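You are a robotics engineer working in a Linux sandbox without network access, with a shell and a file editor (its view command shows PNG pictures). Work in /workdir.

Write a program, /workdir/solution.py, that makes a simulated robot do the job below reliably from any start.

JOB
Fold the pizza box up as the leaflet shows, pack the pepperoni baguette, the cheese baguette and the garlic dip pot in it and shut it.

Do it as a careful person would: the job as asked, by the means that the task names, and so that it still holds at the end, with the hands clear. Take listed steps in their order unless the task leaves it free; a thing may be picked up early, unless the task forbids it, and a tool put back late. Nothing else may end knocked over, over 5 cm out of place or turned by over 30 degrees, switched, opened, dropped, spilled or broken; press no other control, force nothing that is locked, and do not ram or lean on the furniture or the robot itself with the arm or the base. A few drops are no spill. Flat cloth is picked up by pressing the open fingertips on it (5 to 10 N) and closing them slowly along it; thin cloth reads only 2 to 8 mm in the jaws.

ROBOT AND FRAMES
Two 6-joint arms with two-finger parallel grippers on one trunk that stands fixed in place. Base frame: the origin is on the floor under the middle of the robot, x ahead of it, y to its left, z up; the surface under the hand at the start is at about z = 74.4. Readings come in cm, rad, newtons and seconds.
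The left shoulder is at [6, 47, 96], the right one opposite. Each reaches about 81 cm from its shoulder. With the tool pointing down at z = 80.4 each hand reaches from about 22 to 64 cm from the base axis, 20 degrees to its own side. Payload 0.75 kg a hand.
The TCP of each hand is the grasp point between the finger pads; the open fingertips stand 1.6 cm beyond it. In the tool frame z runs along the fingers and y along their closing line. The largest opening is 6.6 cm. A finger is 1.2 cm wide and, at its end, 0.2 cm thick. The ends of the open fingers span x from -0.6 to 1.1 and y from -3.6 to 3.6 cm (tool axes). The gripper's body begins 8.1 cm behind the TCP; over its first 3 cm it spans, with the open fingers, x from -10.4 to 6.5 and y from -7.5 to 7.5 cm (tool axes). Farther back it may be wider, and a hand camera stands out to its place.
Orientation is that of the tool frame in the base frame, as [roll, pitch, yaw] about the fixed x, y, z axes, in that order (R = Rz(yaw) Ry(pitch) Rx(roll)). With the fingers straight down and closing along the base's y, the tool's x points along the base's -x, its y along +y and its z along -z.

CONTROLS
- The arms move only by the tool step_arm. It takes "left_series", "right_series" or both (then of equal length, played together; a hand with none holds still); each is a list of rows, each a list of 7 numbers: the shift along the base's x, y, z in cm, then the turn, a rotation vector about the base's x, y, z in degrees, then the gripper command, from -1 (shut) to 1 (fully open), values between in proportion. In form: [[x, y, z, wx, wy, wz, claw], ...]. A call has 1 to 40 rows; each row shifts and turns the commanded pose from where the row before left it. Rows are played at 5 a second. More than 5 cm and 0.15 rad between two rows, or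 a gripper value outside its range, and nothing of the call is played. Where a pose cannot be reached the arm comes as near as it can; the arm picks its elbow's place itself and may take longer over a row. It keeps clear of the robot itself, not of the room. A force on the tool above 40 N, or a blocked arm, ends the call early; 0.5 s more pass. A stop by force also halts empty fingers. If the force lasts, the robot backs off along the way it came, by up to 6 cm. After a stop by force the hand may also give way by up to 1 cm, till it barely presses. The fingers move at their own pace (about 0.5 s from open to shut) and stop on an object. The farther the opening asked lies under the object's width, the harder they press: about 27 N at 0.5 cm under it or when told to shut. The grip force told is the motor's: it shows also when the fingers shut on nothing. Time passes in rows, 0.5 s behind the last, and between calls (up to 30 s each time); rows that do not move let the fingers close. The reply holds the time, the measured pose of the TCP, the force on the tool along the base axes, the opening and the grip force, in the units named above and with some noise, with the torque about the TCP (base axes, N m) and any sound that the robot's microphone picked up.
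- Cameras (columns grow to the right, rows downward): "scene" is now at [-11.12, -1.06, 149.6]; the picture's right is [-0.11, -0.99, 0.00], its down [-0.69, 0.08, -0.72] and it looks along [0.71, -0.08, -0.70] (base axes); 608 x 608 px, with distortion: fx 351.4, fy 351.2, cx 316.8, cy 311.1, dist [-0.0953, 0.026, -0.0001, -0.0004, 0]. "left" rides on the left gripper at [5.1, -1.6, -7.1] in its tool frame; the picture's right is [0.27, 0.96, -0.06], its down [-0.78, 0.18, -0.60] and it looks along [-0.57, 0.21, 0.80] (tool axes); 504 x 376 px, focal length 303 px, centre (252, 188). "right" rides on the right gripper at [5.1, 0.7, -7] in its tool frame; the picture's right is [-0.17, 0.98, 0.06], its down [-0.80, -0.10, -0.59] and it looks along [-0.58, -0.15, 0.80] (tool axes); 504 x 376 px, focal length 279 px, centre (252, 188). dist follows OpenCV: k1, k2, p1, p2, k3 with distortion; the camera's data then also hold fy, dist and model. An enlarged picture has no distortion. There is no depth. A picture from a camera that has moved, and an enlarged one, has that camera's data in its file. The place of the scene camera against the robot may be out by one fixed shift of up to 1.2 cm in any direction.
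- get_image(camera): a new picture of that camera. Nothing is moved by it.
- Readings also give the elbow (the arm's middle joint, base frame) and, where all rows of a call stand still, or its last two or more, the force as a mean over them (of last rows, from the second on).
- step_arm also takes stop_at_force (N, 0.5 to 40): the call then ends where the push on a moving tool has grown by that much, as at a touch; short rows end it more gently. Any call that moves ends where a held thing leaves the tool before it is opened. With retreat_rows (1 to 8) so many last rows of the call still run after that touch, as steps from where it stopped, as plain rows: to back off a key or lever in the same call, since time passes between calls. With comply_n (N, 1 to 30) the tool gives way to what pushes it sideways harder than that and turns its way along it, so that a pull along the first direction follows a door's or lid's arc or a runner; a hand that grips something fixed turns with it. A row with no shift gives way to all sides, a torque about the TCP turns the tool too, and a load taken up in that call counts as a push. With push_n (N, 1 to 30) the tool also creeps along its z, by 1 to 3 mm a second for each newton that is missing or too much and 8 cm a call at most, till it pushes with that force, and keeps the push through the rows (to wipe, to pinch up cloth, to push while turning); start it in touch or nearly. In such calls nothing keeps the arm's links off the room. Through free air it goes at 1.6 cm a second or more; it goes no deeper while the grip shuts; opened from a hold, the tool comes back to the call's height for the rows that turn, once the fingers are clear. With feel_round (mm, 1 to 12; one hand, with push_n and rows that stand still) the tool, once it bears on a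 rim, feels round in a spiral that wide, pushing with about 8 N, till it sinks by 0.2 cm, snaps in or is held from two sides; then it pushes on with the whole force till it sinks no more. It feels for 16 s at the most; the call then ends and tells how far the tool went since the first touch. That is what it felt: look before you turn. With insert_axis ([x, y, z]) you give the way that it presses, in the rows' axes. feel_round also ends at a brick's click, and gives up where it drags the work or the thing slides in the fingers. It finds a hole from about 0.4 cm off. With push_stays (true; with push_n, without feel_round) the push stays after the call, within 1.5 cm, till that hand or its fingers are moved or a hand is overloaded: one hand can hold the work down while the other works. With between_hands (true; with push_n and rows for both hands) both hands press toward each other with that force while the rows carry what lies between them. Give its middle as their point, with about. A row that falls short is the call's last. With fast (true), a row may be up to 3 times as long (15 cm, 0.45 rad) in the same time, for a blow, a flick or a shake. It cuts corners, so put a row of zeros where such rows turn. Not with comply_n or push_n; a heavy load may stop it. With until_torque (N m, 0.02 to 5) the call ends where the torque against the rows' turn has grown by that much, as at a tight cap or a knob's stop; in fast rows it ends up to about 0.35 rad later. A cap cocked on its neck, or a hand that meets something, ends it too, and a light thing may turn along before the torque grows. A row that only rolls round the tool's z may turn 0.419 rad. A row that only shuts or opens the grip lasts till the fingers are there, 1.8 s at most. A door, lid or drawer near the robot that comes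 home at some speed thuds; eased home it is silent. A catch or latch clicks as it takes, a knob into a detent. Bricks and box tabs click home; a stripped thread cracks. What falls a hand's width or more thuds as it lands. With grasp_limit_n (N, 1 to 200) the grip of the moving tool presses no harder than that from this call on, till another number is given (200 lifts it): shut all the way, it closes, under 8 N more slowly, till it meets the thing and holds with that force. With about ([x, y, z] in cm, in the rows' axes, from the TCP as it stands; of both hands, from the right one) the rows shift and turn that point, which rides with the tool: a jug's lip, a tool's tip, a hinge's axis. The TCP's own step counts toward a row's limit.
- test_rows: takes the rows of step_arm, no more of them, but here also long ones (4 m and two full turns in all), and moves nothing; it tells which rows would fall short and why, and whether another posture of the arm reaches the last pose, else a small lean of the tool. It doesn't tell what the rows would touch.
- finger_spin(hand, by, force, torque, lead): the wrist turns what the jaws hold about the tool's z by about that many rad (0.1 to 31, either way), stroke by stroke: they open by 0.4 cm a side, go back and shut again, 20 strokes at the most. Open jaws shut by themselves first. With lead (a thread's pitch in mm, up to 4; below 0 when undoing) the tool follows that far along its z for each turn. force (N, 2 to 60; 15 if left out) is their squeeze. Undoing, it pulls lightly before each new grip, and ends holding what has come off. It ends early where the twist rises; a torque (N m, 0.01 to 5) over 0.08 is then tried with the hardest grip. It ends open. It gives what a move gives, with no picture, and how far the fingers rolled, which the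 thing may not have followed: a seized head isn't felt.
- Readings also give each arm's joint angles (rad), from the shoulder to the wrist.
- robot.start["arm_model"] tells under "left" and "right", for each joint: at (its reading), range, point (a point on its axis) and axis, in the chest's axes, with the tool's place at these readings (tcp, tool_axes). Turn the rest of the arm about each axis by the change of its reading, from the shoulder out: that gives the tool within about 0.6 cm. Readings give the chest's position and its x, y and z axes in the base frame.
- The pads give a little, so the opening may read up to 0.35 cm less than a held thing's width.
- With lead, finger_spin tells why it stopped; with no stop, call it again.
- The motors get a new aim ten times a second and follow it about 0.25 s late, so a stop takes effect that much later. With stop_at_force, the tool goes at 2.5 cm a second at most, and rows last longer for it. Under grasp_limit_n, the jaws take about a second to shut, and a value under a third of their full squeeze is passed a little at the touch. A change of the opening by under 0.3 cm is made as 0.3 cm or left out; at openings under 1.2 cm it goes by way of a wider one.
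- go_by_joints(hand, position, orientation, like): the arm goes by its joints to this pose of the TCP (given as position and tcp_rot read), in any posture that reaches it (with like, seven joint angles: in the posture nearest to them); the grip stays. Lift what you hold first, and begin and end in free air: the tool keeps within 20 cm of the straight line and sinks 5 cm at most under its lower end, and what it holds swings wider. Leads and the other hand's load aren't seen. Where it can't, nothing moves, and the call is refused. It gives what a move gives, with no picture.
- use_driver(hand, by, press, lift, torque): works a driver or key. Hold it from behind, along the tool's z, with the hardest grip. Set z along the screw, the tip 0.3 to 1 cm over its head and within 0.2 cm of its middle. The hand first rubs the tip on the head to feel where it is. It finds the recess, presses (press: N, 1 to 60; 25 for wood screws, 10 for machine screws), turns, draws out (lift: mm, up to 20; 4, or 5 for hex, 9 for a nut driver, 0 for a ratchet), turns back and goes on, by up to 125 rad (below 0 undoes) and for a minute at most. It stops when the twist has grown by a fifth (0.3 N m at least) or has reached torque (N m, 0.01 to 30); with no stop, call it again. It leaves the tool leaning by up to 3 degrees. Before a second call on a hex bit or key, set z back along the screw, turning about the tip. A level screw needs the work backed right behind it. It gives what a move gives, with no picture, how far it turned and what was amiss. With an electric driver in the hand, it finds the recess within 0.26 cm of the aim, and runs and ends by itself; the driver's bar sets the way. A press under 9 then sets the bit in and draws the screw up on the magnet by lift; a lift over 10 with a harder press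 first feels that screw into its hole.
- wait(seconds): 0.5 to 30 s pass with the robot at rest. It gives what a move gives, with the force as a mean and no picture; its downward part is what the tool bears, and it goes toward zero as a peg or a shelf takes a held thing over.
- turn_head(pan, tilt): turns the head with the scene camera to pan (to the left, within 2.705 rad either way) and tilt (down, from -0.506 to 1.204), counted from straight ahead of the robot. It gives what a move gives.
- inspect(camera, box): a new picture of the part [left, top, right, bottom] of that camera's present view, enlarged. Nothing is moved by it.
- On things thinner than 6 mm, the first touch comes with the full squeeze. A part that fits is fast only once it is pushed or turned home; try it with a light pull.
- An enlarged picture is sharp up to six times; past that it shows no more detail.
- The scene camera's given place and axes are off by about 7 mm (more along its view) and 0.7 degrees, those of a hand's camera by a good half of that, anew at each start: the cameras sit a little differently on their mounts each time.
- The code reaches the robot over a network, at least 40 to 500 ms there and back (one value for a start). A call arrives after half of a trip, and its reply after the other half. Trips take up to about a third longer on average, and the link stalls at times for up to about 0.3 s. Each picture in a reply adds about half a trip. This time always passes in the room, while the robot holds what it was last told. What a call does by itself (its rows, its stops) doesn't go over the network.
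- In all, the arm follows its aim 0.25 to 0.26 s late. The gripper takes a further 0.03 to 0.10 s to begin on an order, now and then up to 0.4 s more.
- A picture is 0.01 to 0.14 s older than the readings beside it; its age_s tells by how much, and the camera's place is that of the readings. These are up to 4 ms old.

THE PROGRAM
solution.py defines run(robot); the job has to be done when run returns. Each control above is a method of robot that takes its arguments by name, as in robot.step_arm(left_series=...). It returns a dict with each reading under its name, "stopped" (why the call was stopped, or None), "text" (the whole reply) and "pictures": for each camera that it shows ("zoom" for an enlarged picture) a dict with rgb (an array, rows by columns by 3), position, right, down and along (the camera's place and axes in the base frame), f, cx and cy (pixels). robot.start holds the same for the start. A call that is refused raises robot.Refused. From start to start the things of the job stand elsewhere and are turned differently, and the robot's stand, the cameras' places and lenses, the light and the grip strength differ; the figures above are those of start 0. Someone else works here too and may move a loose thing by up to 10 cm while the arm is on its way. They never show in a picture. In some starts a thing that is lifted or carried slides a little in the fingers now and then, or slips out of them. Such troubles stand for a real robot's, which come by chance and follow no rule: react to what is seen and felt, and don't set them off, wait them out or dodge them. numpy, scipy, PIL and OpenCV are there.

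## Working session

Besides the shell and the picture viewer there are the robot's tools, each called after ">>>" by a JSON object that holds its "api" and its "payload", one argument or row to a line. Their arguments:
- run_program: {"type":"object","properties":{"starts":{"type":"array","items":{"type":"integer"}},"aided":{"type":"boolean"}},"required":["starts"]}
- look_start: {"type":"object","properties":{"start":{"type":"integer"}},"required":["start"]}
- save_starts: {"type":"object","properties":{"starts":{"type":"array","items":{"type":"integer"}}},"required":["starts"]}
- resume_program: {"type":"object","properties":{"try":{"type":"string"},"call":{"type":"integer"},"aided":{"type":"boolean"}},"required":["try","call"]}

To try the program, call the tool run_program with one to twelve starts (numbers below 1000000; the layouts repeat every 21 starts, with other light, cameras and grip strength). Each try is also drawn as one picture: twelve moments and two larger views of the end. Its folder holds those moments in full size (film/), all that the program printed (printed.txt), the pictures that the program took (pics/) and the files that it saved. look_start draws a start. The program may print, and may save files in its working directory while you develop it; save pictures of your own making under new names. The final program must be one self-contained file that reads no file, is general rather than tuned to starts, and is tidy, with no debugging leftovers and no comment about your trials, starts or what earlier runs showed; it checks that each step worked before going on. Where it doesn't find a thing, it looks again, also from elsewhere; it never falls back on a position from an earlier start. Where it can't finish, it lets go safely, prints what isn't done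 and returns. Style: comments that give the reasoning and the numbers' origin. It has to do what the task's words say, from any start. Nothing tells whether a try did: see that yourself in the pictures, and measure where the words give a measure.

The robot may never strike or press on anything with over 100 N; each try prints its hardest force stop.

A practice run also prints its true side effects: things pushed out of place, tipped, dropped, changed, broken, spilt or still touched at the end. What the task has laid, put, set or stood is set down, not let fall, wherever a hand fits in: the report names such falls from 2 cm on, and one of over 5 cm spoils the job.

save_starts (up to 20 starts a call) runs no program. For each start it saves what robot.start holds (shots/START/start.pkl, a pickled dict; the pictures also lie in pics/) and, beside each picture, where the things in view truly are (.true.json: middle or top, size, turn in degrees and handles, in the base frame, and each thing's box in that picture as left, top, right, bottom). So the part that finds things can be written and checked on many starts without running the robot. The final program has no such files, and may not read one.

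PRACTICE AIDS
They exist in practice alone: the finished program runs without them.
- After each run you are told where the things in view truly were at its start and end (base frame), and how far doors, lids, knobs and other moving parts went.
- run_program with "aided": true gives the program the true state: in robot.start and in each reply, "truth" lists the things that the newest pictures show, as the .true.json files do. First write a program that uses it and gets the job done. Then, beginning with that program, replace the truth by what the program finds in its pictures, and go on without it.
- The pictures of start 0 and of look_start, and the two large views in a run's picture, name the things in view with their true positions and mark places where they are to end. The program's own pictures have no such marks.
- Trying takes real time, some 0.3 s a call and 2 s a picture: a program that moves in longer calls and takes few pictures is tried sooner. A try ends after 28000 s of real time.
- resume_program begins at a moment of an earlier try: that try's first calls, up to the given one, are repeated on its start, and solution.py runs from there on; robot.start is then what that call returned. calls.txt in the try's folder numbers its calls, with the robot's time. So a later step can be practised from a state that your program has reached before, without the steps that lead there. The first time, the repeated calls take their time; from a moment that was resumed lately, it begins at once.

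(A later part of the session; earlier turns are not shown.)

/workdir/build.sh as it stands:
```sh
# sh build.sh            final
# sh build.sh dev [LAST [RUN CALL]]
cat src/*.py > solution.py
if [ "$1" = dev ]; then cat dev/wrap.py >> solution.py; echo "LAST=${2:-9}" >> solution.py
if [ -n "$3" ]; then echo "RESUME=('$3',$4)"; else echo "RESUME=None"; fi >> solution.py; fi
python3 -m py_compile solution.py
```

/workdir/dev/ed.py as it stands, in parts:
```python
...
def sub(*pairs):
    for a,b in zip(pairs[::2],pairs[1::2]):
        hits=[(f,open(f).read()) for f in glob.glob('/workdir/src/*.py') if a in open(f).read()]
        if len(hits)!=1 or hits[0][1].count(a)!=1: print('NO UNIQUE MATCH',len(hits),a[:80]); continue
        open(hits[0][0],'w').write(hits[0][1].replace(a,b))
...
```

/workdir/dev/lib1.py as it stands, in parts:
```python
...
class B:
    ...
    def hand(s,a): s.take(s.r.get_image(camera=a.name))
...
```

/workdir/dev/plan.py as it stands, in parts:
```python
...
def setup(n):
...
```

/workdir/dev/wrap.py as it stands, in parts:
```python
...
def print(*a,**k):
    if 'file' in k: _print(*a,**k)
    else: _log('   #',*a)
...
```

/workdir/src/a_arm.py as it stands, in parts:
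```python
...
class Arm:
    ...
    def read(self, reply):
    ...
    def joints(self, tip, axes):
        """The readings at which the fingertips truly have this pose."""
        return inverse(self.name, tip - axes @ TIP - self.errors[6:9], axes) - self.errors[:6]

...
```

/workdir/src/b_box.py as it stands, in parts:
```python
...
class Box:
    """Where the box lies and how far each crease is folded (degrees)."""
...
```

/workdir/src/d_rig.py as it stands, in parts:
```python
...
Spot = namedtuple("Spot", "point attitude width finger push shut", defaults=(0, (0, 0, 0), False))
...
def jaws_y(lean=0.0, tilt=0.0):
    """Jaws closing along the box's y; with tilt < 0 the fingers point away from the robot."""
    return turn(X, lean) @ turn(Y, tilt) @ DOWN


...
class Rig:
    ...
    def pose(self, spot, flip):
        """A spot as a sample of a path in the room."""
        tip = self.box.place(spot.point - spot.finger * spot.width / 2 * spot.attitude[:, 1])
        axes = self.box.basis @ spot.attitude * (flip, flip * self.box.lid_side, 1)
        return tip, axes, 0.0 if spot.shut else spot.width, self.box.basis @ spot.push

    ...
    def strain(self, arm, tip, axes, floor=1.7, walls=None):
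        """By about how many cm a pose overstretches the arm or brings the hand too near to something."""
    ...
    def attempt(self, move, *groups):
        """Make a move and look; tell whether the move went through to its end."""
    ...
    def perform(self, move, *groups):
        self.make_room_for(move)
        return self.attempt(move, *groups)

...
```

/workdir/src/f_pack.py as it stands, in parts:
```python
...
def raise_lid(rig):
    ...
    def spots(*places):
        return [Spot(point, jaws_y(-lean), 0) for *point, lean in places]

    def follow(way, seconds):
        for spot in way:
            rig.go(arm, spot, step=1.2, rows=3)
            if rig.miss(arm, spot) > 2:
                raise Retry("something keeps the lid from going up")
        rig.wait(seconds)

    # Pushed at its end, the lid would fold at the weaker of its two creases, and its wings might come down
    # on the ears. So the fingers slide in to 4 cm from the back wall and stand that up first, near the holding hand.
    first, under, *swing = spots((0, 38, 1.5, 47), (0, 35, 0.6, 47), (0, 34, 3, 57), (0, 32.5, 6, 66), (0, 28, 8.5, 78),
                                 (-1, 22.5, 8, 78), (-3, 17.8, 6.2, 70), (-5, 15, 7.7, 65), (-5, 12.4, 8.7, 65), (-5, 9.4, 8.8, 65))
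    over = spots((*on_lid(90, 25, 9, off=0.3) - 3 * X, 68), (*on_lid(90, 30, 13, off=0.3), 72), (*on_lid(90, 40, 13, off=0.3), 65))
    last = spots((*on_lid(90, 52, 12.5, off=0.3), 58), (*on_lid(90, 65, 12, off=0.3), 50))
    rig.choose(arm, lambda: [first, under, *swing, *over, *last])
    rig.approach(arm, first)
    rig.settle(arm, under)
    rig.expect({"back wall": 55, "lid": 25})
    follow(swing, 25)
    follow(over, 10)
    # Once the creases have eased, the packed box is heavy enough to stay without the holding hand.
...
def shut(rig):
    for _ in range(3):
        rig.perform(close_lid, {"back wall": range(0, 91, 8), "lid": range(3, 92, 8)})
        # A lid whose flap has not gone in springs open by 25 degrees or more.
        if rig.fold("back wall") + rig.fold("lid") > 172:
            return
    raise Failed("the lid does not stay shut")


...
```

```bash
cd /workdir && cat dev/ed.py dev/plan.py | head -70; python3 - <<'E'
import numpy as np
# clearance of the rail's front face/top corner from a straight lid resting on the fingertip
P=[(34,3,57),(32.5,6,66),(30,9.5,74),(27,12,78),(22,12,78),(17.6,10.6,74),(14.6,8.1,67),(12.4,8.7,65),(9.4,8.8,65)]
for a,b in zip(P,P[1:]):
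  for y,z,l in np.linspace(a,b,3)[:2]:
    l=np.radians(l); back=np.array([np.sin(l),np.cos(l)]); up=np.array([-np.cos(l),np.sin(l)])
    tip=np.array([y-10.66,z]); th=np.arctan2(*tip[::-1]); d=np.array([np.cos(th),np.sin(th)]); n=np.array([-d[1],d[0]])
    end=25.1*d; top=tip+9.6*back+7.5*up
    print('%.1f %.1f r=%.1f th=%.0f  end-before-rail %.1f  top-under-lid %.1f'%(y,z,np.linalg.norm(tip),np.degrees(th),9.6-(end-tip)@back,-top@n))
E
```

```text
import glob
def sub(*pairs):
    for a,b in zip(pairs[::2],pairs[1::2]):
        hits=[(f,open(f).read()) for f in glob.glob('/workdir/src/*.py') if a in open(f).read()]
        if len(hits)!=1 or hits[0][1].count(a)!=1: print('NO UNIQUE MATCH',len(hits),a[:80]); continue
        open(hits[0][0],'w').write(hits[0][1].replace(a,b))
def cut(f,a,b,new):
    f='/workdir/src/'+f; s=open(f).read(); i=s.index(a); j=s.index(b,i) if b else len(s); open(f,'w').write(s[:i]+new+s[j:])
# offline: sequence of placements per layout (tables from the start pictures, things from the truth)
exec(open('/workdir/dev/load.py').read())
def moves():
    M=[('ear',raise_ear,dict(feR=16)),('cN',crease_near_side,dict(sL=20)),('fN',partial(fold_side,s=-1),dict(sL=84)),('flat',flatten_ear,{}),('cF',crease_far_side,{}),('fF',partial(fold_side,s=1),dict(sR=84))]
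    M+=[(n,partial(fold_ear,s=s,end=e,name=SH[n]),{n:92}) for e,s,n in ((-1,-1,'feL'),(-1,1,'feR'),(1,-1,'beL'),(1,1,'beR'))]
    M+=[('stand',partial(stand_side_up,s=1),{}),('cfw',crease_front_wall,dict(fw=14)),('ctop',crease_top_strip,dict(top=60)),('roll',roll_front_over,{'fw':90,'top':81,'in':98})]
    return M+[('cwF',partial(crease_wing,s=1),dict(wR=18)),('wF',partial(fold_wing,s=1),dict(wR=95)),('cwN',partial(crease_wing,s=-1),dict(wL=18)),('wN',partial(fold_wing,s=-1),dict(wL=95)),('clid',crease_back_wall,dict(bw=8)),('flap',fold_flap,dict(flap=72)),('close',close_lid,{})]
def setup(n):
    s=pickle.load(open(f'/workdir/shots/{n}/start.pkl','rb')); p=Picture(s['pictures']['scene']); fit,b=find_blank(p); t=Table(p,b)
    T={q['name']:q for q in json.load(open(f'/workdir/shots/{n}/pics/000_scene.true.json'))['things']}; m=np.ones(t.room.shape,'u1'); d=b.origin-T['pizza box']['centre']
    c=lambda q:t.plan.cells(np.array(q['centre'])+d)
    cv2.circle(m,c(T['garlic dip pot']).astype(int),6,0,-1)
    if 'baking tray' in T: q=T['baking tray']; cv2.fillConvexPoly(m,cv2.boxPoints((c(q),np.array(q['size'][:2])*2+2,q['yaw'])).astype('i4'),0)
    else: cv2.circle(m,((c(T[PEPPERONI])+c(T[CHEESE]))/2).astype(int),24,0,-1)
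    t.room=t.plan.depth(m)
    class R: start=s
    rig=Rig(R); rig.box,rig.table=b,t
    for a,sg in zip(rig.arms,(1,-1)): a.errors[6:9]=d; a.q=a.joints(np.array([28,sg*58,99.]),DOWN); a.relax()
    return rig
if __name__=='__main__':
  for n in map(int,sys.argv[1:]):
    rig=setup(n); o=['(%.0f,%.0f,%.0f)'%(*rig.box.origin[:2],rig.box.yaw)]; t0=time.time()
    for name,m,a in moves():
        w=''
        for _ in range(4):
            b=best_place(rig,m)
            if b is rig.box: break
            rig.box=b; w+='(%.0f,%.0f,%.0f)'%(*b.origin[:2],b.yaw)
        st=sum(Rehearsal(rig,b,m).worst.values())
        if w or st>.6: o.append(name+w+('!%.1f'%st)*bool(st>.6))
        rig.expect({SH[k]:v for k,v in a.items()})
    print(n,'%.0fs'%(time.time()-t0),*o,flush=True)
34.0 3.0 r=23.5 th=7  end-before-rail 8.2  top-under-lid -10.9
33.2 4.5 r=23.0 th=11  end-before-rail 7.6  top-under-lid -10.0
32.5 6.0 r=22.6 th=15  end-before-rail 7.2  top-under-lid -8.9
31.2 7.8 r=22.0 th=21  end-before-rail 6.5  top-under-lid -7.4
30.0 9.5 r=21.5 th=26  end-before-rail 6.1  top-under-lid -5.7
28.5 10.8 r=20.8 th=31  end-before-rail 5.5  top-under-lid -4.4
27.0 12.0 r=20.3 th=36  end-before-rail 5.2  top-under-lid -2.9
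24.5 12.0 r=18.3 th=41  end-before-rail 3.7  top-under-lid -1.9
22.0 12.0 r=16.5 th=47  end-before-rail 2.5  top-under-lid -0.7
19.8 11.3 r=14.5 th=51  end-before-rail 1.2  top-under-lid -0.2
17.6 10.6 r=12.7 th=57  end-before-rail 0.2  top-under-lid 0.6
16.1 9.3 r=10.8 th=60  end-before-rail -1.3  top-under-lid 0.5
14.6 8.1 r=9.0 th=64  end-before-rail -2.5  top-under-lid 0.7
13.5 8.4 r=8.9 th=71  end-before-rail -1.4  top-under-lid 2.0
12.4 8.7 r=8.9 th=79  end-before-rail -0.0  top-under-lid 3.3
10.9 8.8 r=8.8 th=88  end-before-rail 2.3  top-under-lid 5.2
```

```bash
cd /workdir && python3 - <<'E'
exec(open('dev/ed.py').read())
sub('''    # on the ears. So the fingers slide in to 4 cm from the back wall and stand that up first, near the holding hand.
    first, under, *swing = spots((0, 38, 1.5, 47), (0, 35, 0.6, 47), (0, 34, 3, 57), (0, 32.5, 6, 66), (0, 28, 8.5, 78),
                                 (-1, 22.5, 8, 78), (-3, 17.8, 6.2, 70), (-5, 15, 7.7, 65), (-5, 12.4, 8.7, 65), (-5, 9.4, 8.8, 65))
''','''    # on the ears. So once its end is above the finger rail, at 47 degrees, the fingers slide in to 4 cm from
    # the back wall and stand that up first, near the holding hand.
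    first, under, *swing = spots(
        (0, 38, 1.5, 47), (0, 35, 0.6, 47), (0, 34, 3, 57), (0, 32.5, 6, 66), (0, 30, 9.5, 74), (0, 27, 12, 78),
        (-1, 22, 12, 78), (-3, 17.6, 10.6, 74), (-5, 14.6, 8.1, 67), (-5, 12.4, 8.7, 65), (-5, 9.4, 8.8, 65))
''',
'''        rig.perform(close_lid, {"back wall"''','''        rig.attempt(close_lid, {"back wall"''')
E
cat > /tmp/st.py <<'E'
__name__='x'
exec(open('/workdir/dev/plan.py').read())
rig=setup(0)
P=((0, 38, 1.5, 47), (0, 35, 0.6, 47), (0, 34, 3, 57), (0, 32.5, 6, 66), (0, 30, 9.5, 74), (0, 27, 12, 78),(-1, 22, 12, 78), (-3, 17.6, 10.6, 74), (-5, 14.6, 8.1, 67), (-5, 12.4, 8.7, 65), (-5, 9.4, 8.8, 65))
for x,y,yaw in ((42,-11,0),(40.5,-9,0),(45,-11,0),(43.5,-15,4),(42,-5,-4),(42,-7,8)):
    rig.box=Box((x,y,rig.box.origin[2]),yaw,1); a=rig.rear
    print((x,y,yaw),*['%.1f/%.2f'%(rig.strain(a,*rig.pose(Spot(p,jaws_y(-l),0),1)[:2]),a.joints(*rig.pose(Spot(p,jaws_y(-l),0),1)[:2])[4]) for *p,l in P])
E
python3 /tmp/st.py
```

```text
(42, -11, 0) 0.0/0.88 0.0/0.84 0.0/1.00 0.0/1.13 0.0/1.23 0.0/1.25 0.0/1.18 0.0/1.05 0.0/0.89 0.0/0.82 0.0/0.77
(40.5, -9, 0) 0.0/0.89 0.0/0.85 0.0/1.01 0.0/1.15 0.0/1.25 0.0/1.28 0.0/1.21 0.0/1.08 0.0/0.92 0.0/0.84 0.0/0.79
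(45, -11, 0) 0.0/0.92 0.0/0.87 0.0/1.02 0.0/1.14 0.0/1.24 0.0/1.26 0.0/1.18 0.0/1.05 0.0/0.90 0.0/0.83 0.0/0.79
(43.5, -15, 4) 0.0/0.78 0.0/0.75 0.0/0.91 0.0/1.04 0.0/1.14 0.0/1.16 0.0/1.08 0.0/0.95 0.0/0.78 0.0/0.70 0.0/0.65
(42, -5, -4) 0.0/1.03 0.0/0.98 0.0/1.13 0.0/1.26 0.0/1.36 0.0/1.38 0.0/1.31 0.0/1.18 0.0/1.02 0.0/0.96 0.0/0.91
(42, -7, 8) 0.0/0.82 0.0/0.78 0.0/0.96 0.0/1.11 0.0/1.22 0.0/1.25 0.0/1.18 0.0/1.05 0.0/0.88 0.0/0.79 0.0/0.74
```

```bash
cd /workdir && sh build.sh dev
```

```text
(no output)
```

>>> {"api": "run_program", "payload": {
  "starts": [106,109,110,111],
  "aided": true
}}

```text
start 106: the program ran to its end; ended at 1619 s after 655 calls; force stops 2, the hardest at 42 N; side effects: none; picture: runs/060_start106/film.png
truly, at the start (base frame, cm): pizza box middle [38.3, -14.1, 73.2], turned 24.0 degrees; pepperoni baguette middle [51.7, -44.0, 74.3], turned -9.0 degrees; pizza box inside top [38.2, -14.0, 73.4], turned 24.0 degrees; cheese baguette middle [50.6, -52.5, 74.3], turned -166.0 degrees; garlic dip pot middle [34.8, 40.7, 74.3], turned -45.0 degrees; pizza box back wall middle [32.9, -2.2, 73.2], turned to -0.0 degrees (shut 90.0, open 0.0); pizza box left back ear middle [21.5, -7.5, 73.2], turned to 0.0 degrees (shut 90.0, open 0.0); pizza box lid middle [27.7, 9.2, 73.2], turned to 0.0 degrees (shut 90.0, open 0.0); pizza box left front ear middle [32.3, -31.4, 73.2], turned to -0.0 degrees (shut 90.0, open 0.0); pizza box right back ear middle [44.3, 2.9, 73.2], turned to 0.0 degrees (shut 90.0, open 0.0); pizza box right lid wing middle [38.1, 14.3, 73.2], turned to 0.0 degrees (shut 90.0, open 0.0); pizza box left side middle [26.8, -19.4, 73.2], turned to 0.0 degrees (shut 90.0, open 0.0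); pizza box front wall middle [43.7, -26.0, 73.2], turned to -0.0 degrees (shut 90.0, open 0.0); pizza box wall top middle [44.8, -28.5, 73.2], turned to 0.0 degrees (shut 90.0, open 0.0); pizza box inner wall middle [45.9, -31.0, 73.2], turned to 0.0 degrees (shut 90.0, open 0.0); pizza box lid flap middle [22.6, 20.2, 73.2], turned to 0.0 degrees (shut 90.0, open 0.0)
truly, at the end (base frame, cm): pizza box middle [41.2, -11.4, 73.2], turned -5.0 degrees; pepperoni baguette middle [45.1, -13.5, 74.2], turned -102.0 degrees; pizza box inside top [41.2, -11.2, 73.4], turned -5.0 degrees; cheese baguette middle [36.4, -13.2, 74.2], turned -86.0 degrees; garlic dip pot middle [34.8, 40.7, 74.3], turned -45.0 degrees; baking tray middle [51.8, -46.9, 73.6], turned 2.0 degrees; pizza box lid flap middle [44.1, 24.3, 79.7], turned to 65.4 degrees (shut 90.0, open 0.0)
truly, parts that move: pizza box back wall turns from 90 (shut) to 0 (open) degrees: -0 at the start, -0 to 43.4 on the way, 12.3 at the end; pizza box left back ear turns from 90 (shut) to 0 (open) degrees: 0 at the start, -0.9 to 172 on the way, 93.4 at the end; pizza box lid turns from 90 (shut) to 0 (open) degrees: 0 at the start, -2.2 to 9.4 on the way, -2.2 at the end; pizza box left front ear turns from 90 (shut) to 0 (open) degrees: -0 at the start, -0.3 to 172 on the way, 89.6 at the end; pizza box right back ear turns from 90 (shut) to 0 (open) degrees: 0 at the start, -7.5 to 172 on the way, 94.4 at the end; pizza box right lid wing turns from 90 (shut) to 0 (open) degrees: 0 at the start, 0 to 172 on the way, 101.4 at the end; pizza box left side turns from 90 (shut) to 0 (open) degrees: 0 at the start, 0 to 132 on the way, 91.1 at the end; pizza box front wall turns from 90 (shut) to 0 (open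) degrees: -0 at the start, -1 to 91 on the way, 89.5 at the end

start 109: the program ran to its end; ended at 1744 s after 694 calls; force stops 0; side effects: none; picture: runs/060_start109/film.png
truly, at the start (base frame, cm): pizza box middle [41.2, -0.6, 75.1], turned 10.0 degrees; pepperoni baguette middle [50.9, -42.4, 76.2], turned 73.0 degrees; pizza box inside top [41.2, -0.4, 75.3], turned 10.0 degrees; cheese baguette middle [42.6, -44.5, 76.2], turned -102.0 degrees; garlic dip pot middle [34.7, 45.6, 76.1], turned -174.0 degrees; pizza box back wall middle [38.9, 12.3, 75.1], turned to -0.0 degrees (shut 90.0, open 0.0); pizza box left back ear middle [26.5, 10.0, 75.1], turned to 0.0 degrees (shut 90.0, open 0.0); pizza box left side middle [28.9, -2.8, 75.1], turned to 0.0 degrees (shut 90.0, open 0.0); pizza box right back ear middle [51.2, 14.5, 75.1], turned to 0.0 degrees (shut 90.0, open 0.0); pizza box lid middle [36.6, 24.6, 75.1], turned to 0.0 degrees (shut 90.0, open 0.0); pizza box right side middle [53.6, 1.7, 75.1], turned to 0.0 degrees (shut 90.0, open 0.0); pizza box left lid wing middle [25.1, 22.9, 75.1], turned to 0.0 degrees (shut 90.0, open 0.0); pizza box front wall middle [43.6, -13.4, 75.1], turned to -0.0 degrees (shut 90.0, open 0.0); pizza box left front ear middle [31.3, -15.9, 75.1], turned to -0.0 degrees (shut 90.0, open 0.0); pizza box wall top middle [44.1, -16.1, 75.1], turned to 0.0 degrees (shut 90.0, open 0.0); pizza box inner wall middle [44.6, -18.8, 75.1], turned to 0.0 degrees (shut 90.0, open 0.0)
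truly, at the end (base frame, cm): pizza box middle [42.2, -8.3, 75.1], turned -1.0 degrees; garlic dip pot middle [42.5, -2.5, 76.4], turned -175.0 degrees; baking tray middle [45.8, -43.7, 75.5], turned 96.0 degrees
truly, parts that move: pizza box back wall turns from 90 (shut) to 0 (open) degrees: -0 at the start, -0.1 to 90.7 on the way, 87.5 at the end; pizza box left back ear turns from 90 (shut) to 0 (open) degrees: 0 at the start, -7.9 to 172 on the way, 89.5 at the end; pizza box left side turns from 90 (shut) to 0 (open) degrees: 0 at the start, 0 to 138.3 on the way, 90.9 at the end; pizza box right back ear turns from 90 (shut) to 0 (open) degrees: 0 at the start, -6.2 to 172 on the way, 90.1 at the end; pizza box lid turns from 90 (shut) to 0 (open) degrees: 0 at the start, -2.4 to 93.9 on the way, 93.9 at the end; pizza box right side turns from 90 (shut) to 0 (open) degrees: 0 at the start, -8.8 to 137.5 on the way, 91.3 at the end; pizza box left lid wing turns from 90 (shut) to 0 (open) degrees: 0 at the start, 0 to 162.6 on the way, 95.5 at the end; pizza box front wall turns from 90 (shut) to 0 (open) degrees: -0 at the start, -2 to 91.4 on the way, 89.4 at the end

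start 110: the program ran to its end; ended at 1530 s after 626 calls; force stops 1, the hardest at 40 N; side effects: none; picture: runs/060_start110/film.png
truly, at the start (base frame, cm): pizza box middle [41.1, -12.3, 73.5], turned -11.0 degrees; pepperoni baguette middle [44.3, -58.4, 74.8], turned 144.0 degrees; pizza box inside top [41.2, -12.2, 73.7], turned -11.0 degrees; cheese baguette middle [47.3, -50.9, 74.8], turned 131.0 degrees; garlic dip pot middle [54.2, 44.6, 74.7], turned -139.0 degrees; pizza box left back ear middle [31.4, 2.9, 73.5], turned to 0.0 degrees (shut 90.0, open 0.0); pizza box inner wall middle [37.4, -30.5, 73.5], turned to 0.0 degrees (shut 90.0, open 0.0); pizza box wall top middle [38.0, -27.8, 73.5], turned to 0.0 degrees (shut 90.0, open 0.0); pizza box front wall middle [38.5, -25.2, 73.5], turned to -0.0 degrees (shut 90.0, open 0.0); pizza box left side middle [28.8, -9.8, 73.5], turned to 0.0 degrees (shut 90.0, open 0.0); pizza box left lid wing middle [34.9, 15.4, 73.5], turned to 0.0 degrees (shut 90.0, open 0.0); pizza box back wall middle [43.7, 0.5, 73.5], turned to -0.0 degrees (shut 90.0, open 0.0); pizza box left front ear middle [26.2, -22.8, 73.5], turned to -0.0 degrees (shut 90.0, open 0.0); pizza box right front ear middle [50.8, -27.8, 73.5], turned to -0.0 degrees (shut 90.0, open 0.0); pizza box lid middle [46.2, 12.8, 73.5], turned to 0.0 degrees (shut 90.0, open 0.0); baking tray middle [45.0, -55.4, 73.9], turned -27.0 degrees
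truly, at the end (base frame, cm): pizza box middle [44.9, -25.2, 73.5], turned 1.0 degrees; pepperoni baguette middle [44.3, -58.4, 74.8], turned 144.0 degrees; pizza box inside top [44.8, -25.0, 73.7], turned 1.0 degrees; cheese baguette middle [47.3, -50.9, 74.8], turned 131.0 degrees; garlic dip pot middle [54.2, 44.6, 74.7], turned -139.0 degrees; baking tray middle [45.0, -55.4, 73.9], turned -27.0 degrees; pizza box left front ear middle [37.9, -35.7, 75.9], turned to 89.6 degrees (shut 90.0, open 0.0); pizza box wall top middle [45.1, -35.5, 78.4], turned to 82.1 degrees (shut 90.0, open 0.0); pizza box front wall middle [45.1, -35.9, 76.0], turned to 89.5 degrees (shut 90.0, open 0.0); pizza box inner wall middle [45.1, -35.2, 76.1], turned to 97.0 degrees (shut 90.0, open 0.0); pizza box right front ear middle [52.2, -35.4, 75.9], turned to 89.6 degrees (shut 90.0, open 0.0); pizza box left side middle [34.8, -25.4, 76.0], turned to 91.3 degrees (shut 90.0, open 0.0)
truly, parts that move: pizza box left back ear turns from 90 (shut) to 0 (open) degrees: 0 at the start, -4.8 to 172 on the way, 90.3 at the end; pizza box inner wall turns from 90 (shut) to 0 (open) degrees: 0 at the start, 0 to 109.2 on the way, 97 at the end; pizza box wall top turns from 90 (shut) to 0 (open) degrees: 0 at the start, 0 to 100.1 on the way, 82.1 at the end; pizza box front wall turns from 90 (shut) to 0 (open) degrees: -0 at the start, -1.8 to 91.1 on the way, 89.5 at the end; pizza box left side turns from 90 (shut) to 0 (open) degrees: 0 at the start, 0 to 136.8 on the way, 91.3 at the end; pizza box left lid wing turns from 90 (shut) to 0 (open) degrees: 0 at the start, 0 to 157.5 on the way, 93.7 at the end; pizza box back wall turns from 90 (shut) to 0 (open) degrees: -0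 at the start, -0 to 44.2 on the way, 11.5 at the end; pizza box left front ear turns from 90 (shut) to 0 (open) degrees: -0 at the start, -4.8 to 172 on the way, 89.6 at the end

start 111: the program ran to its end; ended at 832 s after 267 calls; force stops 0; side effects: none; picture: runs/060_start111/film.png
truly, at the start (base frame, cm): pizza box middle [49.4, -14.2, 74.5], turned 3.0 degrees; pepperoni baguette middle [47.4, -46.4, 75.7], turned 11.0 degrees; pizza box inside top [49.3, -14.0, 74.6], turned 3.0 degrees; cheese baguette middle [52.2, -53.0, 75.7], turned -159.0 degrees; garlic dip pot middle [53.8, 34.8, 75.5], turned -149.0 degrees; pizza box left front ear middle [37.6, -28.1, 74.5], turned to -0.0 degrees (shut 90.0, open 0.0); pizza box inner wall middle [50.4, -32.7, 74.5], turned to 0.0 degrees (shut 90.0, open 0.0); pizza box wall top middle [50.2, -30.0, 74.5], turned to 0.0 degrees (shut 90.0, open 0.0); pizza box front wall middle [50.1, -27.3, 74.5], turned to -0.0 degrees (shut 90.0, open 0.0); baking tray middle [48.4, -49.8, 74.8], turned -153.0 degrees; pizza box left side middle [36.8, -14.9, 74.5], turned to 0.0 degrees (shut 90.0, open 0.0); pizza box left back ear middle [36.1, -1.9, 74.5], turned to 0.0 degrees (shut 90.0, open 0.0); pizza box left lid wing middle [36.3, 11.1, 74.5], turned to 0.0 degrees (shut 90.0, open 0.0); pizza box right front ear middle [62.6, -26.7, 74.5], turned to -0.0 degrees (shut 90.0, open 0.0); pizza box back wall middle [48.6, -1.1, 74.5], turned to -0.0 degrees (shut 90.0, open 0.0); pizza box lid middle [47.9, 11.4, 74.5], turned to 0.0 degrees (shut 90.0, open 0.0)
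truly, at the end (base frame, cm): pizza box middle [47.2, -9.9, 74.5], turned 2.0 degrees; pepperoni baguette middle [47.4, -46.4, 75.7], turned 11.0 degrees; pizza box inside top [47.2, -9.8, 74.6], turned 2.0 degrees; cheese baguette middle [52.2, -53.0, 75.7], turned -159.0 degrees; garlic dip pot middle [53.8, 34.8, 75.5], turned -149.0 degrees; baking tray middle [48.4, -49.8, 74.8], turned -153.0 degrees; pizza box lid flap middle [46.0, 27.8, 74.5], turned to 0.0 degrees (shut 90.0, open 0.0); pizza box left front ear middle [35.2, -23.6, 75.1], turned to 0.3 degrees (shut 90.0, open 0.0); pizza box inner wall middle [47.8, -28.4, 74.5], turned to -0.0 degrees (shut 90.0, open 0.0)
truly, parts that move: pizza box left front ear turns from 90 (shut) to 0 (open) degrees: -0 at the start, -0 to 0.3 on the way, 0.3 at the end; pizza box inner wall turns from 90 (shut) to 0 (open) degrees: 0 at the start, 0 to 0 on the way, -0 at the end; pizza box wall top turns from 90 (shut) to 0 (open) degrees: 0 at the start, 0 to 0.2 on the way, 0.2 at the end; pizza box front wall turns from 90 (shut) to 0 (open) degrees: -0 at the start, -0 to 1 on the way, 0 at the end; pizza box left side turns from 90 (shut) to 0 (open) degrees: 0 at the start, -0.1 to 32.6 on the way, 14.5 at the end; pizza box left back ear turns from 90 (shut) to 0 (open) degrees: 0 at the start, 0 to 2 on the way, 1.2 at the end; pizza box left lid wing turns from 90 (shut) to 0 (open) degrees: 0 at the start, 0 to 2.5 on the way, 1.4 at the end; pizza box right front ear turns from 90 (shut) to 0 (open) degrees: -0 at the start, -0 to 51.5 on the way, 27.2 at the end
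```

```bash
cd /workdir; python3 lg.py 060 | sed 's/drag_box [-0-9.,]* /D/g'
```

```text
## 060_start106 
  food 36,40:4.8/0.57 51,-52:5.8/0.56 52,-44:5.3/1.00 !24 REACH-l the arm woul =(39,-14,24) cal l 7 0.84 = cal r 7 0.92 
  @57 raise_ear = feR=10(10) @77 Dchose drag_box l [10, 30] 1 strain 1.1 =(41,-12,9) @96 D=(42,-11,2) @112 c_near_side =(43,-11,-1) sL=24(23) feR=28(27) @136 f_side -1 = sL=78(78) @154 flatten_ear = feR=6(8) @164 c_far_side = sR=19(22) @182 f_side 1 = sR=83(82) 
  @201 f_ear -1 -1 = sL=78(79) feL=92(94) @222 f_ear 1 -1 = sR=85(82) feR=92(92) @243 f_ear -1 1 = sL=78(79) beL=96(94) @264 f_ear 1 1 = sR=77(76) beR=96(95) @285 stand_side_up -1 = sL=80(79) @300 stand_side_up 1 = sR=84(83) 
  @315 c_front_wall = fw=12(13) @333 c_top_strip = fw=15(18) top=63(60) @355 roll_front_over !373 STOP-r-force !376 STOP-r-force !387 click, click =(41,-11,0) sL=80(89) fw=90(90) top=60(81) in=60(98) 
  @392 c_wing 1 = bw=1(3) wR=12(15) @410 f_wing 1 = bw=0(1) wR=103(102) @430 D=(45,-17,4) bw=0(0) @447 c_wing -1 = bw=1(2) wL=14(16) @465 f_wing -1 = bw=0(0) wL=92(93) @485 c_back_wall = bw=13(14) @503 f_flap =(45,-18,5) bw=11(12) flap=67(65) 
  @524 D=(42,-12,-5) @544 put_in pepperoni (([13 , -31.5]), 84, 5.3) -8.0 = @566 put_in cheese (([12.5, -40.1]), -73, 5.9) 8.0 = @594 put_in cheese (([-4.5, -3.5]), 6, 6.5) 8.0 # RETRY cheese is no longer where it was seen. = @606 put_in cheese (([-4.6, -3.3]), 5, 6.3) 8.0 # RETRY cheese is no longer where it was seen. = @618 put_in cheese (([-4.6, -3.3]), 5, 6.5) 8.0 # RETRY cheese is no longer where it was seen. = @630 put_in cheese (([-4.6, -3.5]), 6, 6.7) 8.0 # RETRY cheese is no longer where it was seen. = @642 put_in cheese (([-4.6, -3.4]), 6, 6.2) 8.0 # RETRY cheese is no longer where it was seen. = # Stopped: the cheese is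 not in its place Not done: packing, shutting the box. END 655 t=1619 sL=91 sR=91 feL=90 feR=90 beL=93 beR=94 fw=90 top=82 in=97 bw=12 lid=-2 wL=92 wR=101 flap=65
## 060_start109 
  food 34,45:4.9/0.60 42,-44:5.7/0.57 50,-42:5.7/1.00 =(41,-1,10) cal l 7 1.00 = cal r 7 1.00 @56 D=(41,-10,2) = cal l 14 0.99 = cal r 14 0.99 
  @123 raise_ear = feR=8(10) @142 c_near_side = sL=25(24) feR=26(27) @166 f_side -1 = sL=82(82) @185 flatten_ear = feR=6(8) @195 c_far_side = sR=19(23) @213 f_side 1 = sR=83(82) 
  @232 f_ear -1 -1 = sL=82(82) feL=92(93) @253 f_ear 1 -1 =(41,-9,0) sR=77(75) feR=92(92) @274 f_ear -1 1 = sL=82(83) beL=96(94) @295 f_ear 1 1 = sR=77(75) beR=96(96) @316 stand_side_up 1 = sR=84(82) 
  @331 c_front_wall = fw=12(13) @349 c_top_strip =(40,-10,-1) fw=16(18) top=63(60) @371 roll_front_over !389 STOP-r-held !392 STOP-r-held !395 STOP-r-held !399 click, click = fw=90(90) top=81(80) in=20(98) 
  @404 c_wing 1 =(41,-10,-2) bw=1(5) wR=14(16) @422 f_wing 1 = bw=1(2) wR=93(92) @442 D=(43,-15,1) bw=0(1) @458 c_wing -1 = bw=1(4) wL=17(16) @476 f_wing -1 =(44,-16,-2) bw=0(1) wL=58(55) @496 f_wing -1 = bw=-0(1) wL=96(96) @517 c_back_wall = bw=13(14) @535 f_flap = bw=11(12) flap=67(64) 
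  @557 D=(42,-9,-1) @577 put_in pepperoni (([9 , -33.6]), -15, 5.6) -8.0 = @600 put_in cheese (([0.8, -35.9]), -9, 5.5) 8.0 = @624 put_in garlic dip pot (([-8.5, 53.7]), -59, 4.8) 0 = 
  @644 close_lid chose tuck_lid_in r [] 1 strain 0.6 = bw=88(88) lid=91(94) # The box is folded, packed and shut. END 694 t=1743 sL=91 sR=91 feL=90 feR=90 beL=90 beR=90 fw=89 top=84 in=95 bw=88 lid=94 wL=96 wR=92 flap=86
## 060_start110 
  food 55,46:4.9/0.39 45,-56:5.2/0.73 48,-49:5.0/0.35 =(42,-11,-11) cal l 7 0.99 = cal r 7 1.00 
  @56 raise_ear = feR=6(9) @74 raise_ear = feR=16(17) @93 D=(41,-13,-5) @109 c_near_side = sL=24(24) feR=24(27) @134 D=(42,-1,5) @153 f_side -1 = sL=64(81) @172 f_side -1 = sL=82(82) @190 flatten_ear = feR=8(8) @200 c_far_side = sR=19(22) @218 f_side 1 = sR=81(80) 
  @237 f_ear -1 -1 = sL=82(80) feL=96(93) @258 f_ear 1 -1 = sR=81(78) feR=92(91) @279 f_ear -1 1 = sL=82(82) beL=92(91) @300 f_ear 1 1 = sR=78(77) beR=92(91) @321 stand_side_up 1 = sR=81(80) 
  @336 c_front_wall = fw=11(13) @354 c_top_strip = fw=19(15) top=56(59) @376 roll_front_over !400 STOP-r-force !404 click, click =(41,-0,5) fw=90(90) top=81(79) in=20(100) 
  @409 c_wing 1 = bw=1(4) wR=14(15) @427 D=(42,-12,5) bw=0(1) @445 f_wing 1 = bw=0(1) wR=94(92) @464 D=(45,-19,4) bw=0(1) @481 c_wing -1 = bw=1(4) wL=16(17) @499 f_wing -1 = bw=0(1) wL=64(86) @518 f_wing -1 =(46,-20,3) bw=0(1) wL=94(94) @537 c_back_wall = bw=12(13) @555 f_flap = bw=11(12) flap=52(51) @573 f_flap =(46,-22,2) bw=9(11) flap=43(39) @591 f_flap = bw=10(11) flap=48(47) @609 f_flap =(46,-24,1) bw=10(12) flap=51(48) # Stopped: the flap stays at 51 degrees Not done: folding the lid's wings and flap, packing, shutting the box. END 626 t=1530 sL=91 sR=91 feL=90 feR=90 beL=90 beR=90 fw=90 top=82 in=97 bw=12 lid=-2 wL=94 wR=92 flap=48
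## 060_start111 
  food 54,35:4.7/0.54 53,-52:6.0/0.40 48,-45:6.1/0.76 =(50,-13,3) cal l 7 0.99 = cal r 7 1.00 @55 D=(43,-10,1) = cal l 14 0.97 = cal r 14 0.97 
  @123 raise_ear = feR=4(8) @141 raise_ear = feR=12(16) @160 D=(47,-11,-2) @176 c_near_side = sL=16(16) feR=24(28) @199 f_side -1 = sL=16(15) @216 f_side -1 =(48,-10,-1) sL=16(15) @233 f_side -1 = sL=16(15) @251 f_side -1 =(48,-9,2) sL=15(14) # Stopped: the near side stays at 15 degrees Not done: folding the sides up, turning the ears in, rolling the front wall over, folding the lid's wings and flap, packing, shutting the box. END 267 t=831 sL=14 sR=1 feL=0 feR=27 beL=1 beR=0 fw=0 top=0 in=-0 bw=-0 lid=0 wL=1 wR=0 flap=0
```

```bash
cd /workdir && cat src/e_fold.py
```

```text
# ------------------------------------------------------------------- folding
#
# A crease springs back to half the angle that it was bent to, or to 0.6 of it
# when it is held for some seconds. So every panel is bent well past upright.
# No fingertip gets under card that lies flat. So each crease is broken first:
# one hand presses the panel on the table while the other tips the rest of the
# box up. The panel then hovers, and a finger can push it on from below.

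HANDLE = "far front ear"


def raise_ear(rig):
    """Bend the first edge up: an ear, whose short crease is the weakest."""
    arm = rig.front

    def way(tilt):
        return [Spot((12.1, y, z), jaws_y(lean, tilt=tilt), OPEN, -1) for y, z, lean in ((-16.6, 2, 6), (-16.6, 0.1, 6), (-15.5, 4, -36))]

    # The outer finger stands on the table, 0.35 cm off the ear's end.
    tilt, = rig.choose(arm, way, (0, -7, -14, -21))
    above, on, _ = way(tilt)
    rig.approach(arm, above)
    rig.go(arm, on, on._replace(push=-4 * Z), step=0.5, rows=2)
    rig.bear_down(arm, -14 * Z)
    # Level the hand till the inner finger takes the load: 14 N moved by 6.6 cm make 0.9 N m.
    outer, moments = rig.spot(arm, -1), []
    for lean in np.arange(5.3, -3, -0.7):
        rig.go(arm, outer._replace(attitude=jaws_y(lean, tilt=tilt)), fresh=False)
        moments.append(arm.moment @ rig.box.basis[:, 0])
        if abs(moments[-1] - moments[0]) > 0.6:
            break
    # 8 N against the ear's end carry it along by friction, and are too few to buckle it.
    rig.play(Path(arm).to(width=0).to(rows=3), grasp_limit_n=8)
    inner = rig.spot(arm, 1)
    rig.go(arm, *(inner._replace(attitude=jaws_y(lean - angle, tilt=tilt)) for angle in range(3, 37, 3)), fresh=False)
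    carried = arm.opening > 4.5
    rig.go(arm, *(inner._replace(attitude=jaws_y(lean - angle, tilt=tilt)) for angle in (31, 26, 21)), fresh=False)
    rig.play(Path(arm).to(width=OPEN), grasp_limit_n=200)
    rig.withdraw(arm, back=3, up=2)
    if not carried:
        raise Retry("the ear slid off the finger")


def tip_up(rig, lifter, presser, crease, outward, degrees, follow):
    """Tip the pinched box up about the crease of the pressed panel; the hand turns by a share of that."""
    held, pivot, axis = rig.spot(lifter), on_card(crease, outward), np.cross(Z, outward)

    def arc(first, last, count):
        return [held._replace(point=pivot + turn(axis, angle) @ (held.point - pivot),
                              attitude=turn(axis, follow * angle) @ held.attitude)
                for angle in np.linspace(first, last, count + 1)[1:]]

    if rig.go(lifter, *arc(0, degrees, 13)):
        rig.wait(4)
    reached = min(range(degrees + 1), key=lambda angle: rig.miss(lifter, *arc(0, angle, 1)))
    # The presser leaves half way down, or it would flatten the new crease again.
    rig.go(lifter, *arc(reached, reached / 2, 5))
    rig.withdraw(presser, up=9)
    rig.go(lifter, *arc(reached / 2, 0.5, 6))
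    rig.withdraw(lifter, width=4, back=6, up=2)


def pinch_side(rig, arm, s, y, leans, z=2.0, flips=(1, -1)):
    """Take a standing side wall between the fingers."""
    own, fold = 1 if arm is rig.front else -1, rig.fold(f"{WHICH[s]} side")

    def way(lean):
        return [Spot(on_card((s * SIDE_X, y), s * X, (fold, r)), jaws_x(own * lean), 3.5) for r in (WALL + 1, z)]

    above, on = way(*rig.choose(arm, way, leans, flips=flips))
    rig.approach(arm, above)
    rig.pinch(arm, on)


def crease_near_side(rig):
    """Break the near side's crease, lifting the blank by the ear that has been bent up."""
    arm = rig.front
    rig.hold(rig.rear, -11.7, 3, (25, 32, 40), width=0)

    def way():
        under = [Spot((12.2, y, z), jaws_y(45), 5, -1) for y, z in ((-17.3, 1.2), (-16.8, 0.55), (-15.4, 0.55), (-14.3, 1.2))]
        return under + [Spot(on_card((12.2, -EAR_Y), -Y, (fold, r)), jaws_y(90 - fold), 1.5) for fold, r in ((48, 3), (50, 1.5))]

    first, *under, astride, root = way(*rig.choose(arm, way))
    rig.approach(arm, first)
    for spot in under:
        rig.settle(arm, spot)
    rig.go(arm, astride, rows=5)
    rig.pinch(arm, root)
    tip_up(rig, arm, rig.rear, (-SIDE_X, 0), -X, 50, follow=0.8)


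def flatten_ear(rig):
    """A bent ear would prop its side on the front wall."""
    rig.hold(rig.front, 12.2, -14.5, (25, 32, 40), width=0, push=-6 * Z)
    rig.wait(15)


def crease_far_side(rig):
    """Break the far side's crease, lifting the box by the near side."""
    rig.hold(rig.front, 11.7, -6, (20, 28, 36, 44), width=0)
    pinch_side(rig, rig.rear, NEAR, 7, (40, 34, 46))
    tip_up(rig, rig.rear, rig.front, (SIDE_X, 0), X, 50, follow=0.6)


def push_over(rig, arm, crease, length, last, leans, seconds):
    """Push a hovering side or wing up and over with the inside of one finger, and hold it there."""
    s, own, r = np.sign(crease[0]), 1 if arm is rig.front else -1, length - 0.9

    def at(angle, radius, width, push=0.0, drop=0.0, lean=None):
        point = on_card(crease, s * X, (angle, radius)) - drop * Z
        return Spot(point, jaws_x(own * (lean or chosen)), width, s, -push * s * X)

    chosen, = rig.choose(arm, lambda lean: [at(7, length + 1, OPEN, lean=lean), at(last, r, 3, lean=lean)], leans)
    rig.approach(arm, at(13, length + 1, OPEN))
    rig.settle(arm, at(0, length - 0.2, OPEN, drop=-0.65))
    # The edge rides up the pad, 1 cm above the fingertip, till the fingertip meets the face.
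    rig.go(arm, *(at(angle, length, OPEN, push=5, drop=1.05) for angle in range(27, 57, 7)), at(90, r - 0.3, 4, push=6), step=0.5)
    for _ in range(7):
        arm.carry_on()
        x, _, z = rig.spot(arm, s).point - on_card(crease, s * X)
        angle = np.degrees(np.arctan2(z, s * x))
        aim = min(angle + 20, last)
        if angle > last - 5 or not rig.go(arm, at(aim, r, 3, push=7 * np.sin(np.radians(aim))), rows=3):
            break
    rig.wait(seconds)
    arm.relax()
    rig.go(arm, *(at(angle, r, 4) for angle in (115, 90, 70)), step=1, fresh=False)
    rig.withdraw(arm, up=6)


def fold_side(rig, s):
    """At 140 degrees the side's ears meet the end walls."""
    rig.hold(rig.rear, 0, 4, (40, 45), width=5)
    push_over(rig, rig.front, (s * SIDE_X, -5.5), WALL, 138, (20, 28, 36, 44), seconds=30)


def break_and_fold(rig, name, least, crease, fold):
    """Bring a flat side or wing to rest at `least` degrees or more."""
    for _ in range(3):
        # From the camera a far panel has much the same outline at 15 degrees as at 70; only the last
        # move tells which it is. So where pushing has come to nothing twice, the crease is broken anew.
        rig.expect({name: 0})
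        rig.until(name, 6, crease, {name: range(0, 38, 2)})
        with suppress(Failed):
            return rig.until(name, least, fold, {name: range(44, 112, 2)}, tries=2)
    raise Failed(f"the {name} does not stay up")


def fold_sides(rig):
    handle = {HANDLE: range(0, 40, 2)}
    # At 8 degrees the ear's end is 0.8 cm off the table, which lets a fingertip in.
    rig.until("near side", 12, crease_near_side, {"near side": range(0, 40, 2)}, handle,
              before=lambda rig: rig.until(HANDLE, 8, raise_ear, handle, tries=8))
    rig.until("near side", 74, partial(fold_side, s=NEAR), {"near side": range(12, 100, 2)})
    if rig.fold(HANDLE) > 10:
        rig.perform(flatten_ear, handle)
    break_and_fold(rig, "far side", 74, crease_far_side, partial(fold_side, s=FAR))


def fold_ear(rig, s, end, name):
    """Sweep an ear round into the box, and squeeze it flat against its side; it springs back to square."""
    arm, holder = (rig.front, rig.rear)[::-end]
    rig.hold(holder, 0, -3.5 * end, (35, 40, 45))

    def spots(places, finger, lean, yaw, tilt):
        """Places are counted from the ear's crease: inward, along the side, up; then comes the opening."""
        attitude = jaws_x(-end * lean, s * end * yaw, -s * tilt)
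        return [Spot((s * (SIDE_X - u), end * (EAR_Y - v), z), attitude, width, s * finger) for u, v, z, width in places]

    if rig.fold(name) < 45:
        # The outer finger breaks the crease low down, where its push does not tip the side over.
        way = partial(spots, [(u, v, z, 5) for u, v, z in (
            (-2.6, -4.6, 6), (-2.2, -4.6, 1.1), (0.5, -4.6, 1.1), (2.6, -3.6, 1.1), (3.9, -1.8, 1.1),
            (4.2, 0.3, 1.1), (3.8, 1.5, 1.1), (3.6, -3, 1.5), (3.6, -3, 7))], 1)
        above, beside, *sweep, back, up = way(*rig.choose(arm, way, (20, 30, 40), (0, 10, 20, 30), (0,)))
        rig.approach(arm, above)
        rig.settle(arm, beside, 0.5)
        rig.go(arm, *sweep[:2], step=0.7)
        rig.go(arm, *sweep[2:], step=0.7)
        arm.relax()
        rig.go(arm, back, up, step=1.5, fresh=False)
    # The inner finger takes over. The squeeze comes 0.5 cm inward, so that the side is not pulled open.
    way = partial(spots, [(1.8, -4.6, 7, 6), (1.8, -4.6, 2.4, 6), (3.2, -2, 2.4, 6), (3.4, 0.5, 2.4, 6),
                          (2.8, 2.5, 2.4, 5.6), (1.7, 3.6, 2.4, 3), (0.5, 3.8, 2.4, 0)], -1)
    above, beside, *sweep = way(*rig.choose(arm, way, (20, 30, 40, 45), (0, 10, 20), (0, 5, 10)))
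    rig.approach(arm, above, height=7)
    rig.settle(arm, beside, 0.5)
    rig.go(arm, *sweep[:2])
    rig.go(arm, *sweep[2:], rows=3)
    rig.withdraw(arm, width=2.5, up=6)


def stand_side_up(rig, s):
    """Bring a side that has sagged back to upright."""
    rig.hold(rig.rear, 0, 4, (40, 45))
    pinch_side(rig, rig.front, s, -4, (25, 33, 41), z=3)
    rig.go(rig.front, rig.spot(rig.front)._replace(point=on_card((s * SIDE_X, -4), s * X, (102, 3))), rows=4)


def fold_ears(rig):
    for (end, which), s in product(((-1, "front"), (1, "back")), (NEAR, FAR)):
        ear, side = f"{WHICH[s]} {which} ear", f"{WHICH[s]} side"
        rig.until(ear, 76, partial(fold_ear, s=s, end=end, name=ear), {ear: range(0, 116, 4), side: range(66, 98, 4)})
    for s, which in WHICH.items():
        if rig.fold(f"{which} side") < 82:
            rig.perform(partial(stand_side_up, s=s), {f"{which} side": range(66, 98, 2)})


def on_front(wall, strip, inner, r, off=0.0):
    """The point r along the inner wall, at these folds of the front wall, its top strip and the inner wall."""
    return on_card((0, -WALL_Y), -Y, (wall, WALL), (strip, STRIP), (inner, r), off=off)


def crease_front_wall(rig):
    rig.hold(rig.front, 0, -12.4, (30, 38), width=0)
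    pinch_side(rig, rig.rear, NEAR, 1, (38, 32), z=3)
    tip_up(rig, rig.rear, rig.front, (0, -WALL_Y), -Y, 35, follow=0.5)


def crease_top_strip(rig):
    """Pinch the hovering front across its two upper creases and twist, which breaks the lower of them.

    Pushing alone would only bend the front wall over the ears.
    """
    arm = rig.front
    rig.hold(rig.rear, 0, 3, (45,), push=(0, -3, -16))

    def astride(wall, strip, r=-STRIP - 0.45, width=1.3):
        return Spot(on_front(wall, strip, 0, r), jaws_y(90 - wall - strip), width)

    first, under = (Spot((0, y, z), jaws_y(35), 6, -1) for y, z in ((-22.3, 1.5), (-20, 0.8)))
    twist = [astride(*folds)._replace(push=-2 * Z, shut=True) for folds in ((42, 30), (38, 60), (25, 100))]
    rig.choose(arm, lambda: [first, astride(42, 0), twist[-1]])
    rig.approach(arm, first)
    rig.settle(arm, under, 0.4)
    rig.go(arm, *(Spot(on_front(wall, 0, 0, r), jaws_y(40), 4, -1) for wall, r in ((15, 3.7), (30, 3.3), (40, 3))),
           astride(42, 0, 2), step=0.6)
    rig.pinch(arm, astride(42, 0))
    for spot in twist:
        rig.go(arm, spot, step=0.4)
    rig.wait(30)
    rig.go(arm, astride(22, 58)._replace(shut=True), step=0.7)
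    rig.withdraw(arm, width=3, back=7, up=0)


def roll_front_over(rig):
    """One finger stands the front wall up; the other rolls the inner wall over the ears, till its tabs click."""
    arm, clicks = rig.front, rig.clicks
    rig.hold(rig.rear, 0, 3, (45,), push=(0, -3, -16))

    def backing(wall, push=0.0):
        return Spot(on_front(wall, 0, 0, -1.5, off=0.2), jaws_y(50), OPEN, -1, push * rising(-Y, wall + 90))

    def spanning(strip, inner):
        point, (_, y, z) = on_front(89, strip, inner, 3.7, off=0.2), backing(89).point
        return between((0, y - 0.05, min(z, point[2])), point, push=(0, 2.5 * (5 < inner < 40), -2))

    first, wall = Spot((0, -22, 6), jaws_y(50), OPEN, -1), rig.fold("front wall")
    rig.choose(arm, lambda: [first, backing(15), spanning(90, 72)])
    rig.approach(arm, first)
    rig.go(arm, first._replace(point=(0, -16, 1.3)))
    rig.settle(arm, backing(wall - 5), 0.4)
    rig.go(arm, *(backing(angle, push=5) for angle in np.linspace(wall, 80, 8)), step=0.6)
    rig.settle(arm, backing(89)._replace(width=4.9), 0.2)
    for folds in ((68, 0), (85, 3), (92, 15), (92, 30), (92, 45), (92, 60), (90, 72)):
        # The ears prop the inner wall for a while; when they give, the robot may take that for a lost grip and stop.
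        spot = spanning(*folds)
        for _ in range(3):
            beyond = folds[1] > 20 and arm.pose()[0][2] < rig.pose(spot, arm.flip)[0][2]
            if beyond or rig.go(arm, spot, step=0.3, rows=4) and rig.miss(arm, spot) < 1:
                break
    # The tabs scrape on the base. Rocking the shut hand lifts them on to their slots, and presses them in.
    for z, lean, push in 4 * ((1.3, 5, 0), (1.2, 10, 0), (1.05, 0, 6), (1.0, -6, 9)):
        rig.go(arm, Spot((0, -10.35, z), jaws_y(lean), 0, push=-push * Z), rows=4)
        if rig.clicks >= clicks + 2:
            break
    rig.withdraw(arm, width=3, up=8)


def fold_front(rig):
    rig.until("front wall", 7, crease_front_wall, {"front wall": range(0, 30)})
    rig.until("top strip", 40, crease_top_strip, {"front wall": range(0, 48, 4), "top strip": range(0, 88, 8)})
    # Unless the tabs hold it, the front wall springs back to about 50 degrees.
    rig.until("front wall", 82, roll_front_over,
              {"front wall": range(18, 91, 9), "top strip": (60, 81), "inner wall": (0, 20, 40, 60, 98)})
    rig.expect({"top strip": 82, "inner wall": 97, "near side": 89, "far side": 89})


def on_lid(wall, lid, r, off=0.0):
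    """The point r along the lid, at these folds of the back wall and the lid."""
    return on_card((0, WALL_Y), Y, (wall, WALL), (lid, r), off=off)


def pinch_front_wall(rig):
    def way(tilt):
        return [Spot((0, -10.3, z), jaws_y(tilt=tilt), 3.5) for z in (6.5, 2.5)]

    above, on = way(*rig.choose(rig.front, way, (0, -10, -20)))
    rig.approach(rig.front, above)
    rig.pinch(rig.front, on, thickness=3 * CARD)


def crease_back_wall(rig):
    rig.hold(rig.rear, 0, 13, (40, 45), width=0)
    pinch_front_wall(rig)
    tip_up(rig, rig.front, rig.rear, (0, WALL_Y), Y, 44, follow=0.9)


def hover_lid(rig):
    """At 4.5 degrees the lid's end is 2 cm off the table, which lets the fingertips in."""
    rig.until("back wall", 4.5, crease_back_wall)


def crease_wing(rig, s):
    rig.hold(rig.rear, s * (WING_X + 2.2), 27, (20, 28, 36, 10), width=0)
    pinch_side(rig, rig.front, -s, -2, (30, 37, 44), z=3)
    tip_up(rig, rig.front, rig.rear, (s * SIDE_X, 0), s * X, 52, follow=0.6)


def fold_wing(rig, s):
    """This leaves the wing leaning in by a few degrees, so that it finds its way inside the side wall."""
    rig.hold(rig.front, 0, 24, (45,), width=3, push=-17 * Z)
    push_over(rig, rig.rear, (s * WING_X, 30), WING, 155, (36, 30), seconds=5)


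def fold_flap(rig):
    """Fold the flap so that it rests at about 70 degrees: its spring against the front wall keeps the box shut."""
    arm = rig.rear

    def pushing(angle, lean, push=6.5):
        return Spot(on_card((0, FLAP_Y), Y, (angle, 3.1)), jaws_y(-lean), 3, 1, push * rising(Y, angle + 90))

    first, under = (Spot((0, FLAP_Y + y, z), jaws_y(-50), 6, 1) for y, z in ((6, 1.5), (2.8, 0.65)))
    rig.choose(arm, lambda: [first, pushing(120, 25)])
    rig.approach(arm, first)
    rig.settle(arm, under)
    rig.hold(rig.front, 0, 25, (45,), width=3, push=(0, 3, -16))
    rig.go(arm, pushing(22, 45), pushing(43, 35), pushing(65, 25), pushing(90, 35), step=0.4)
    for angle in (105, 120):
        rig.go(arm, pushing(angle, 25), rows=3)
    rig.wait(5)
    arm.relax()
    rig.go(arm, *(pushing(angle, 25, 0) for angle in (100, 80, 50)), fresh=False)
    rig.withdraw(arm, back=3, up=4)


def fold_lid_edges(rig):
    for s in (FAR, NEAR):
        break_and_fold(rig, f"{WHICH[s]} wing", 88, partial(crease_wing, s=s), partial(fold_wing, s=s))
    rig.until("flap", 58, fold_flap, {"flap": range(0, 84, 4)}, before=hover_lid)
    hover_lid(rig)
```

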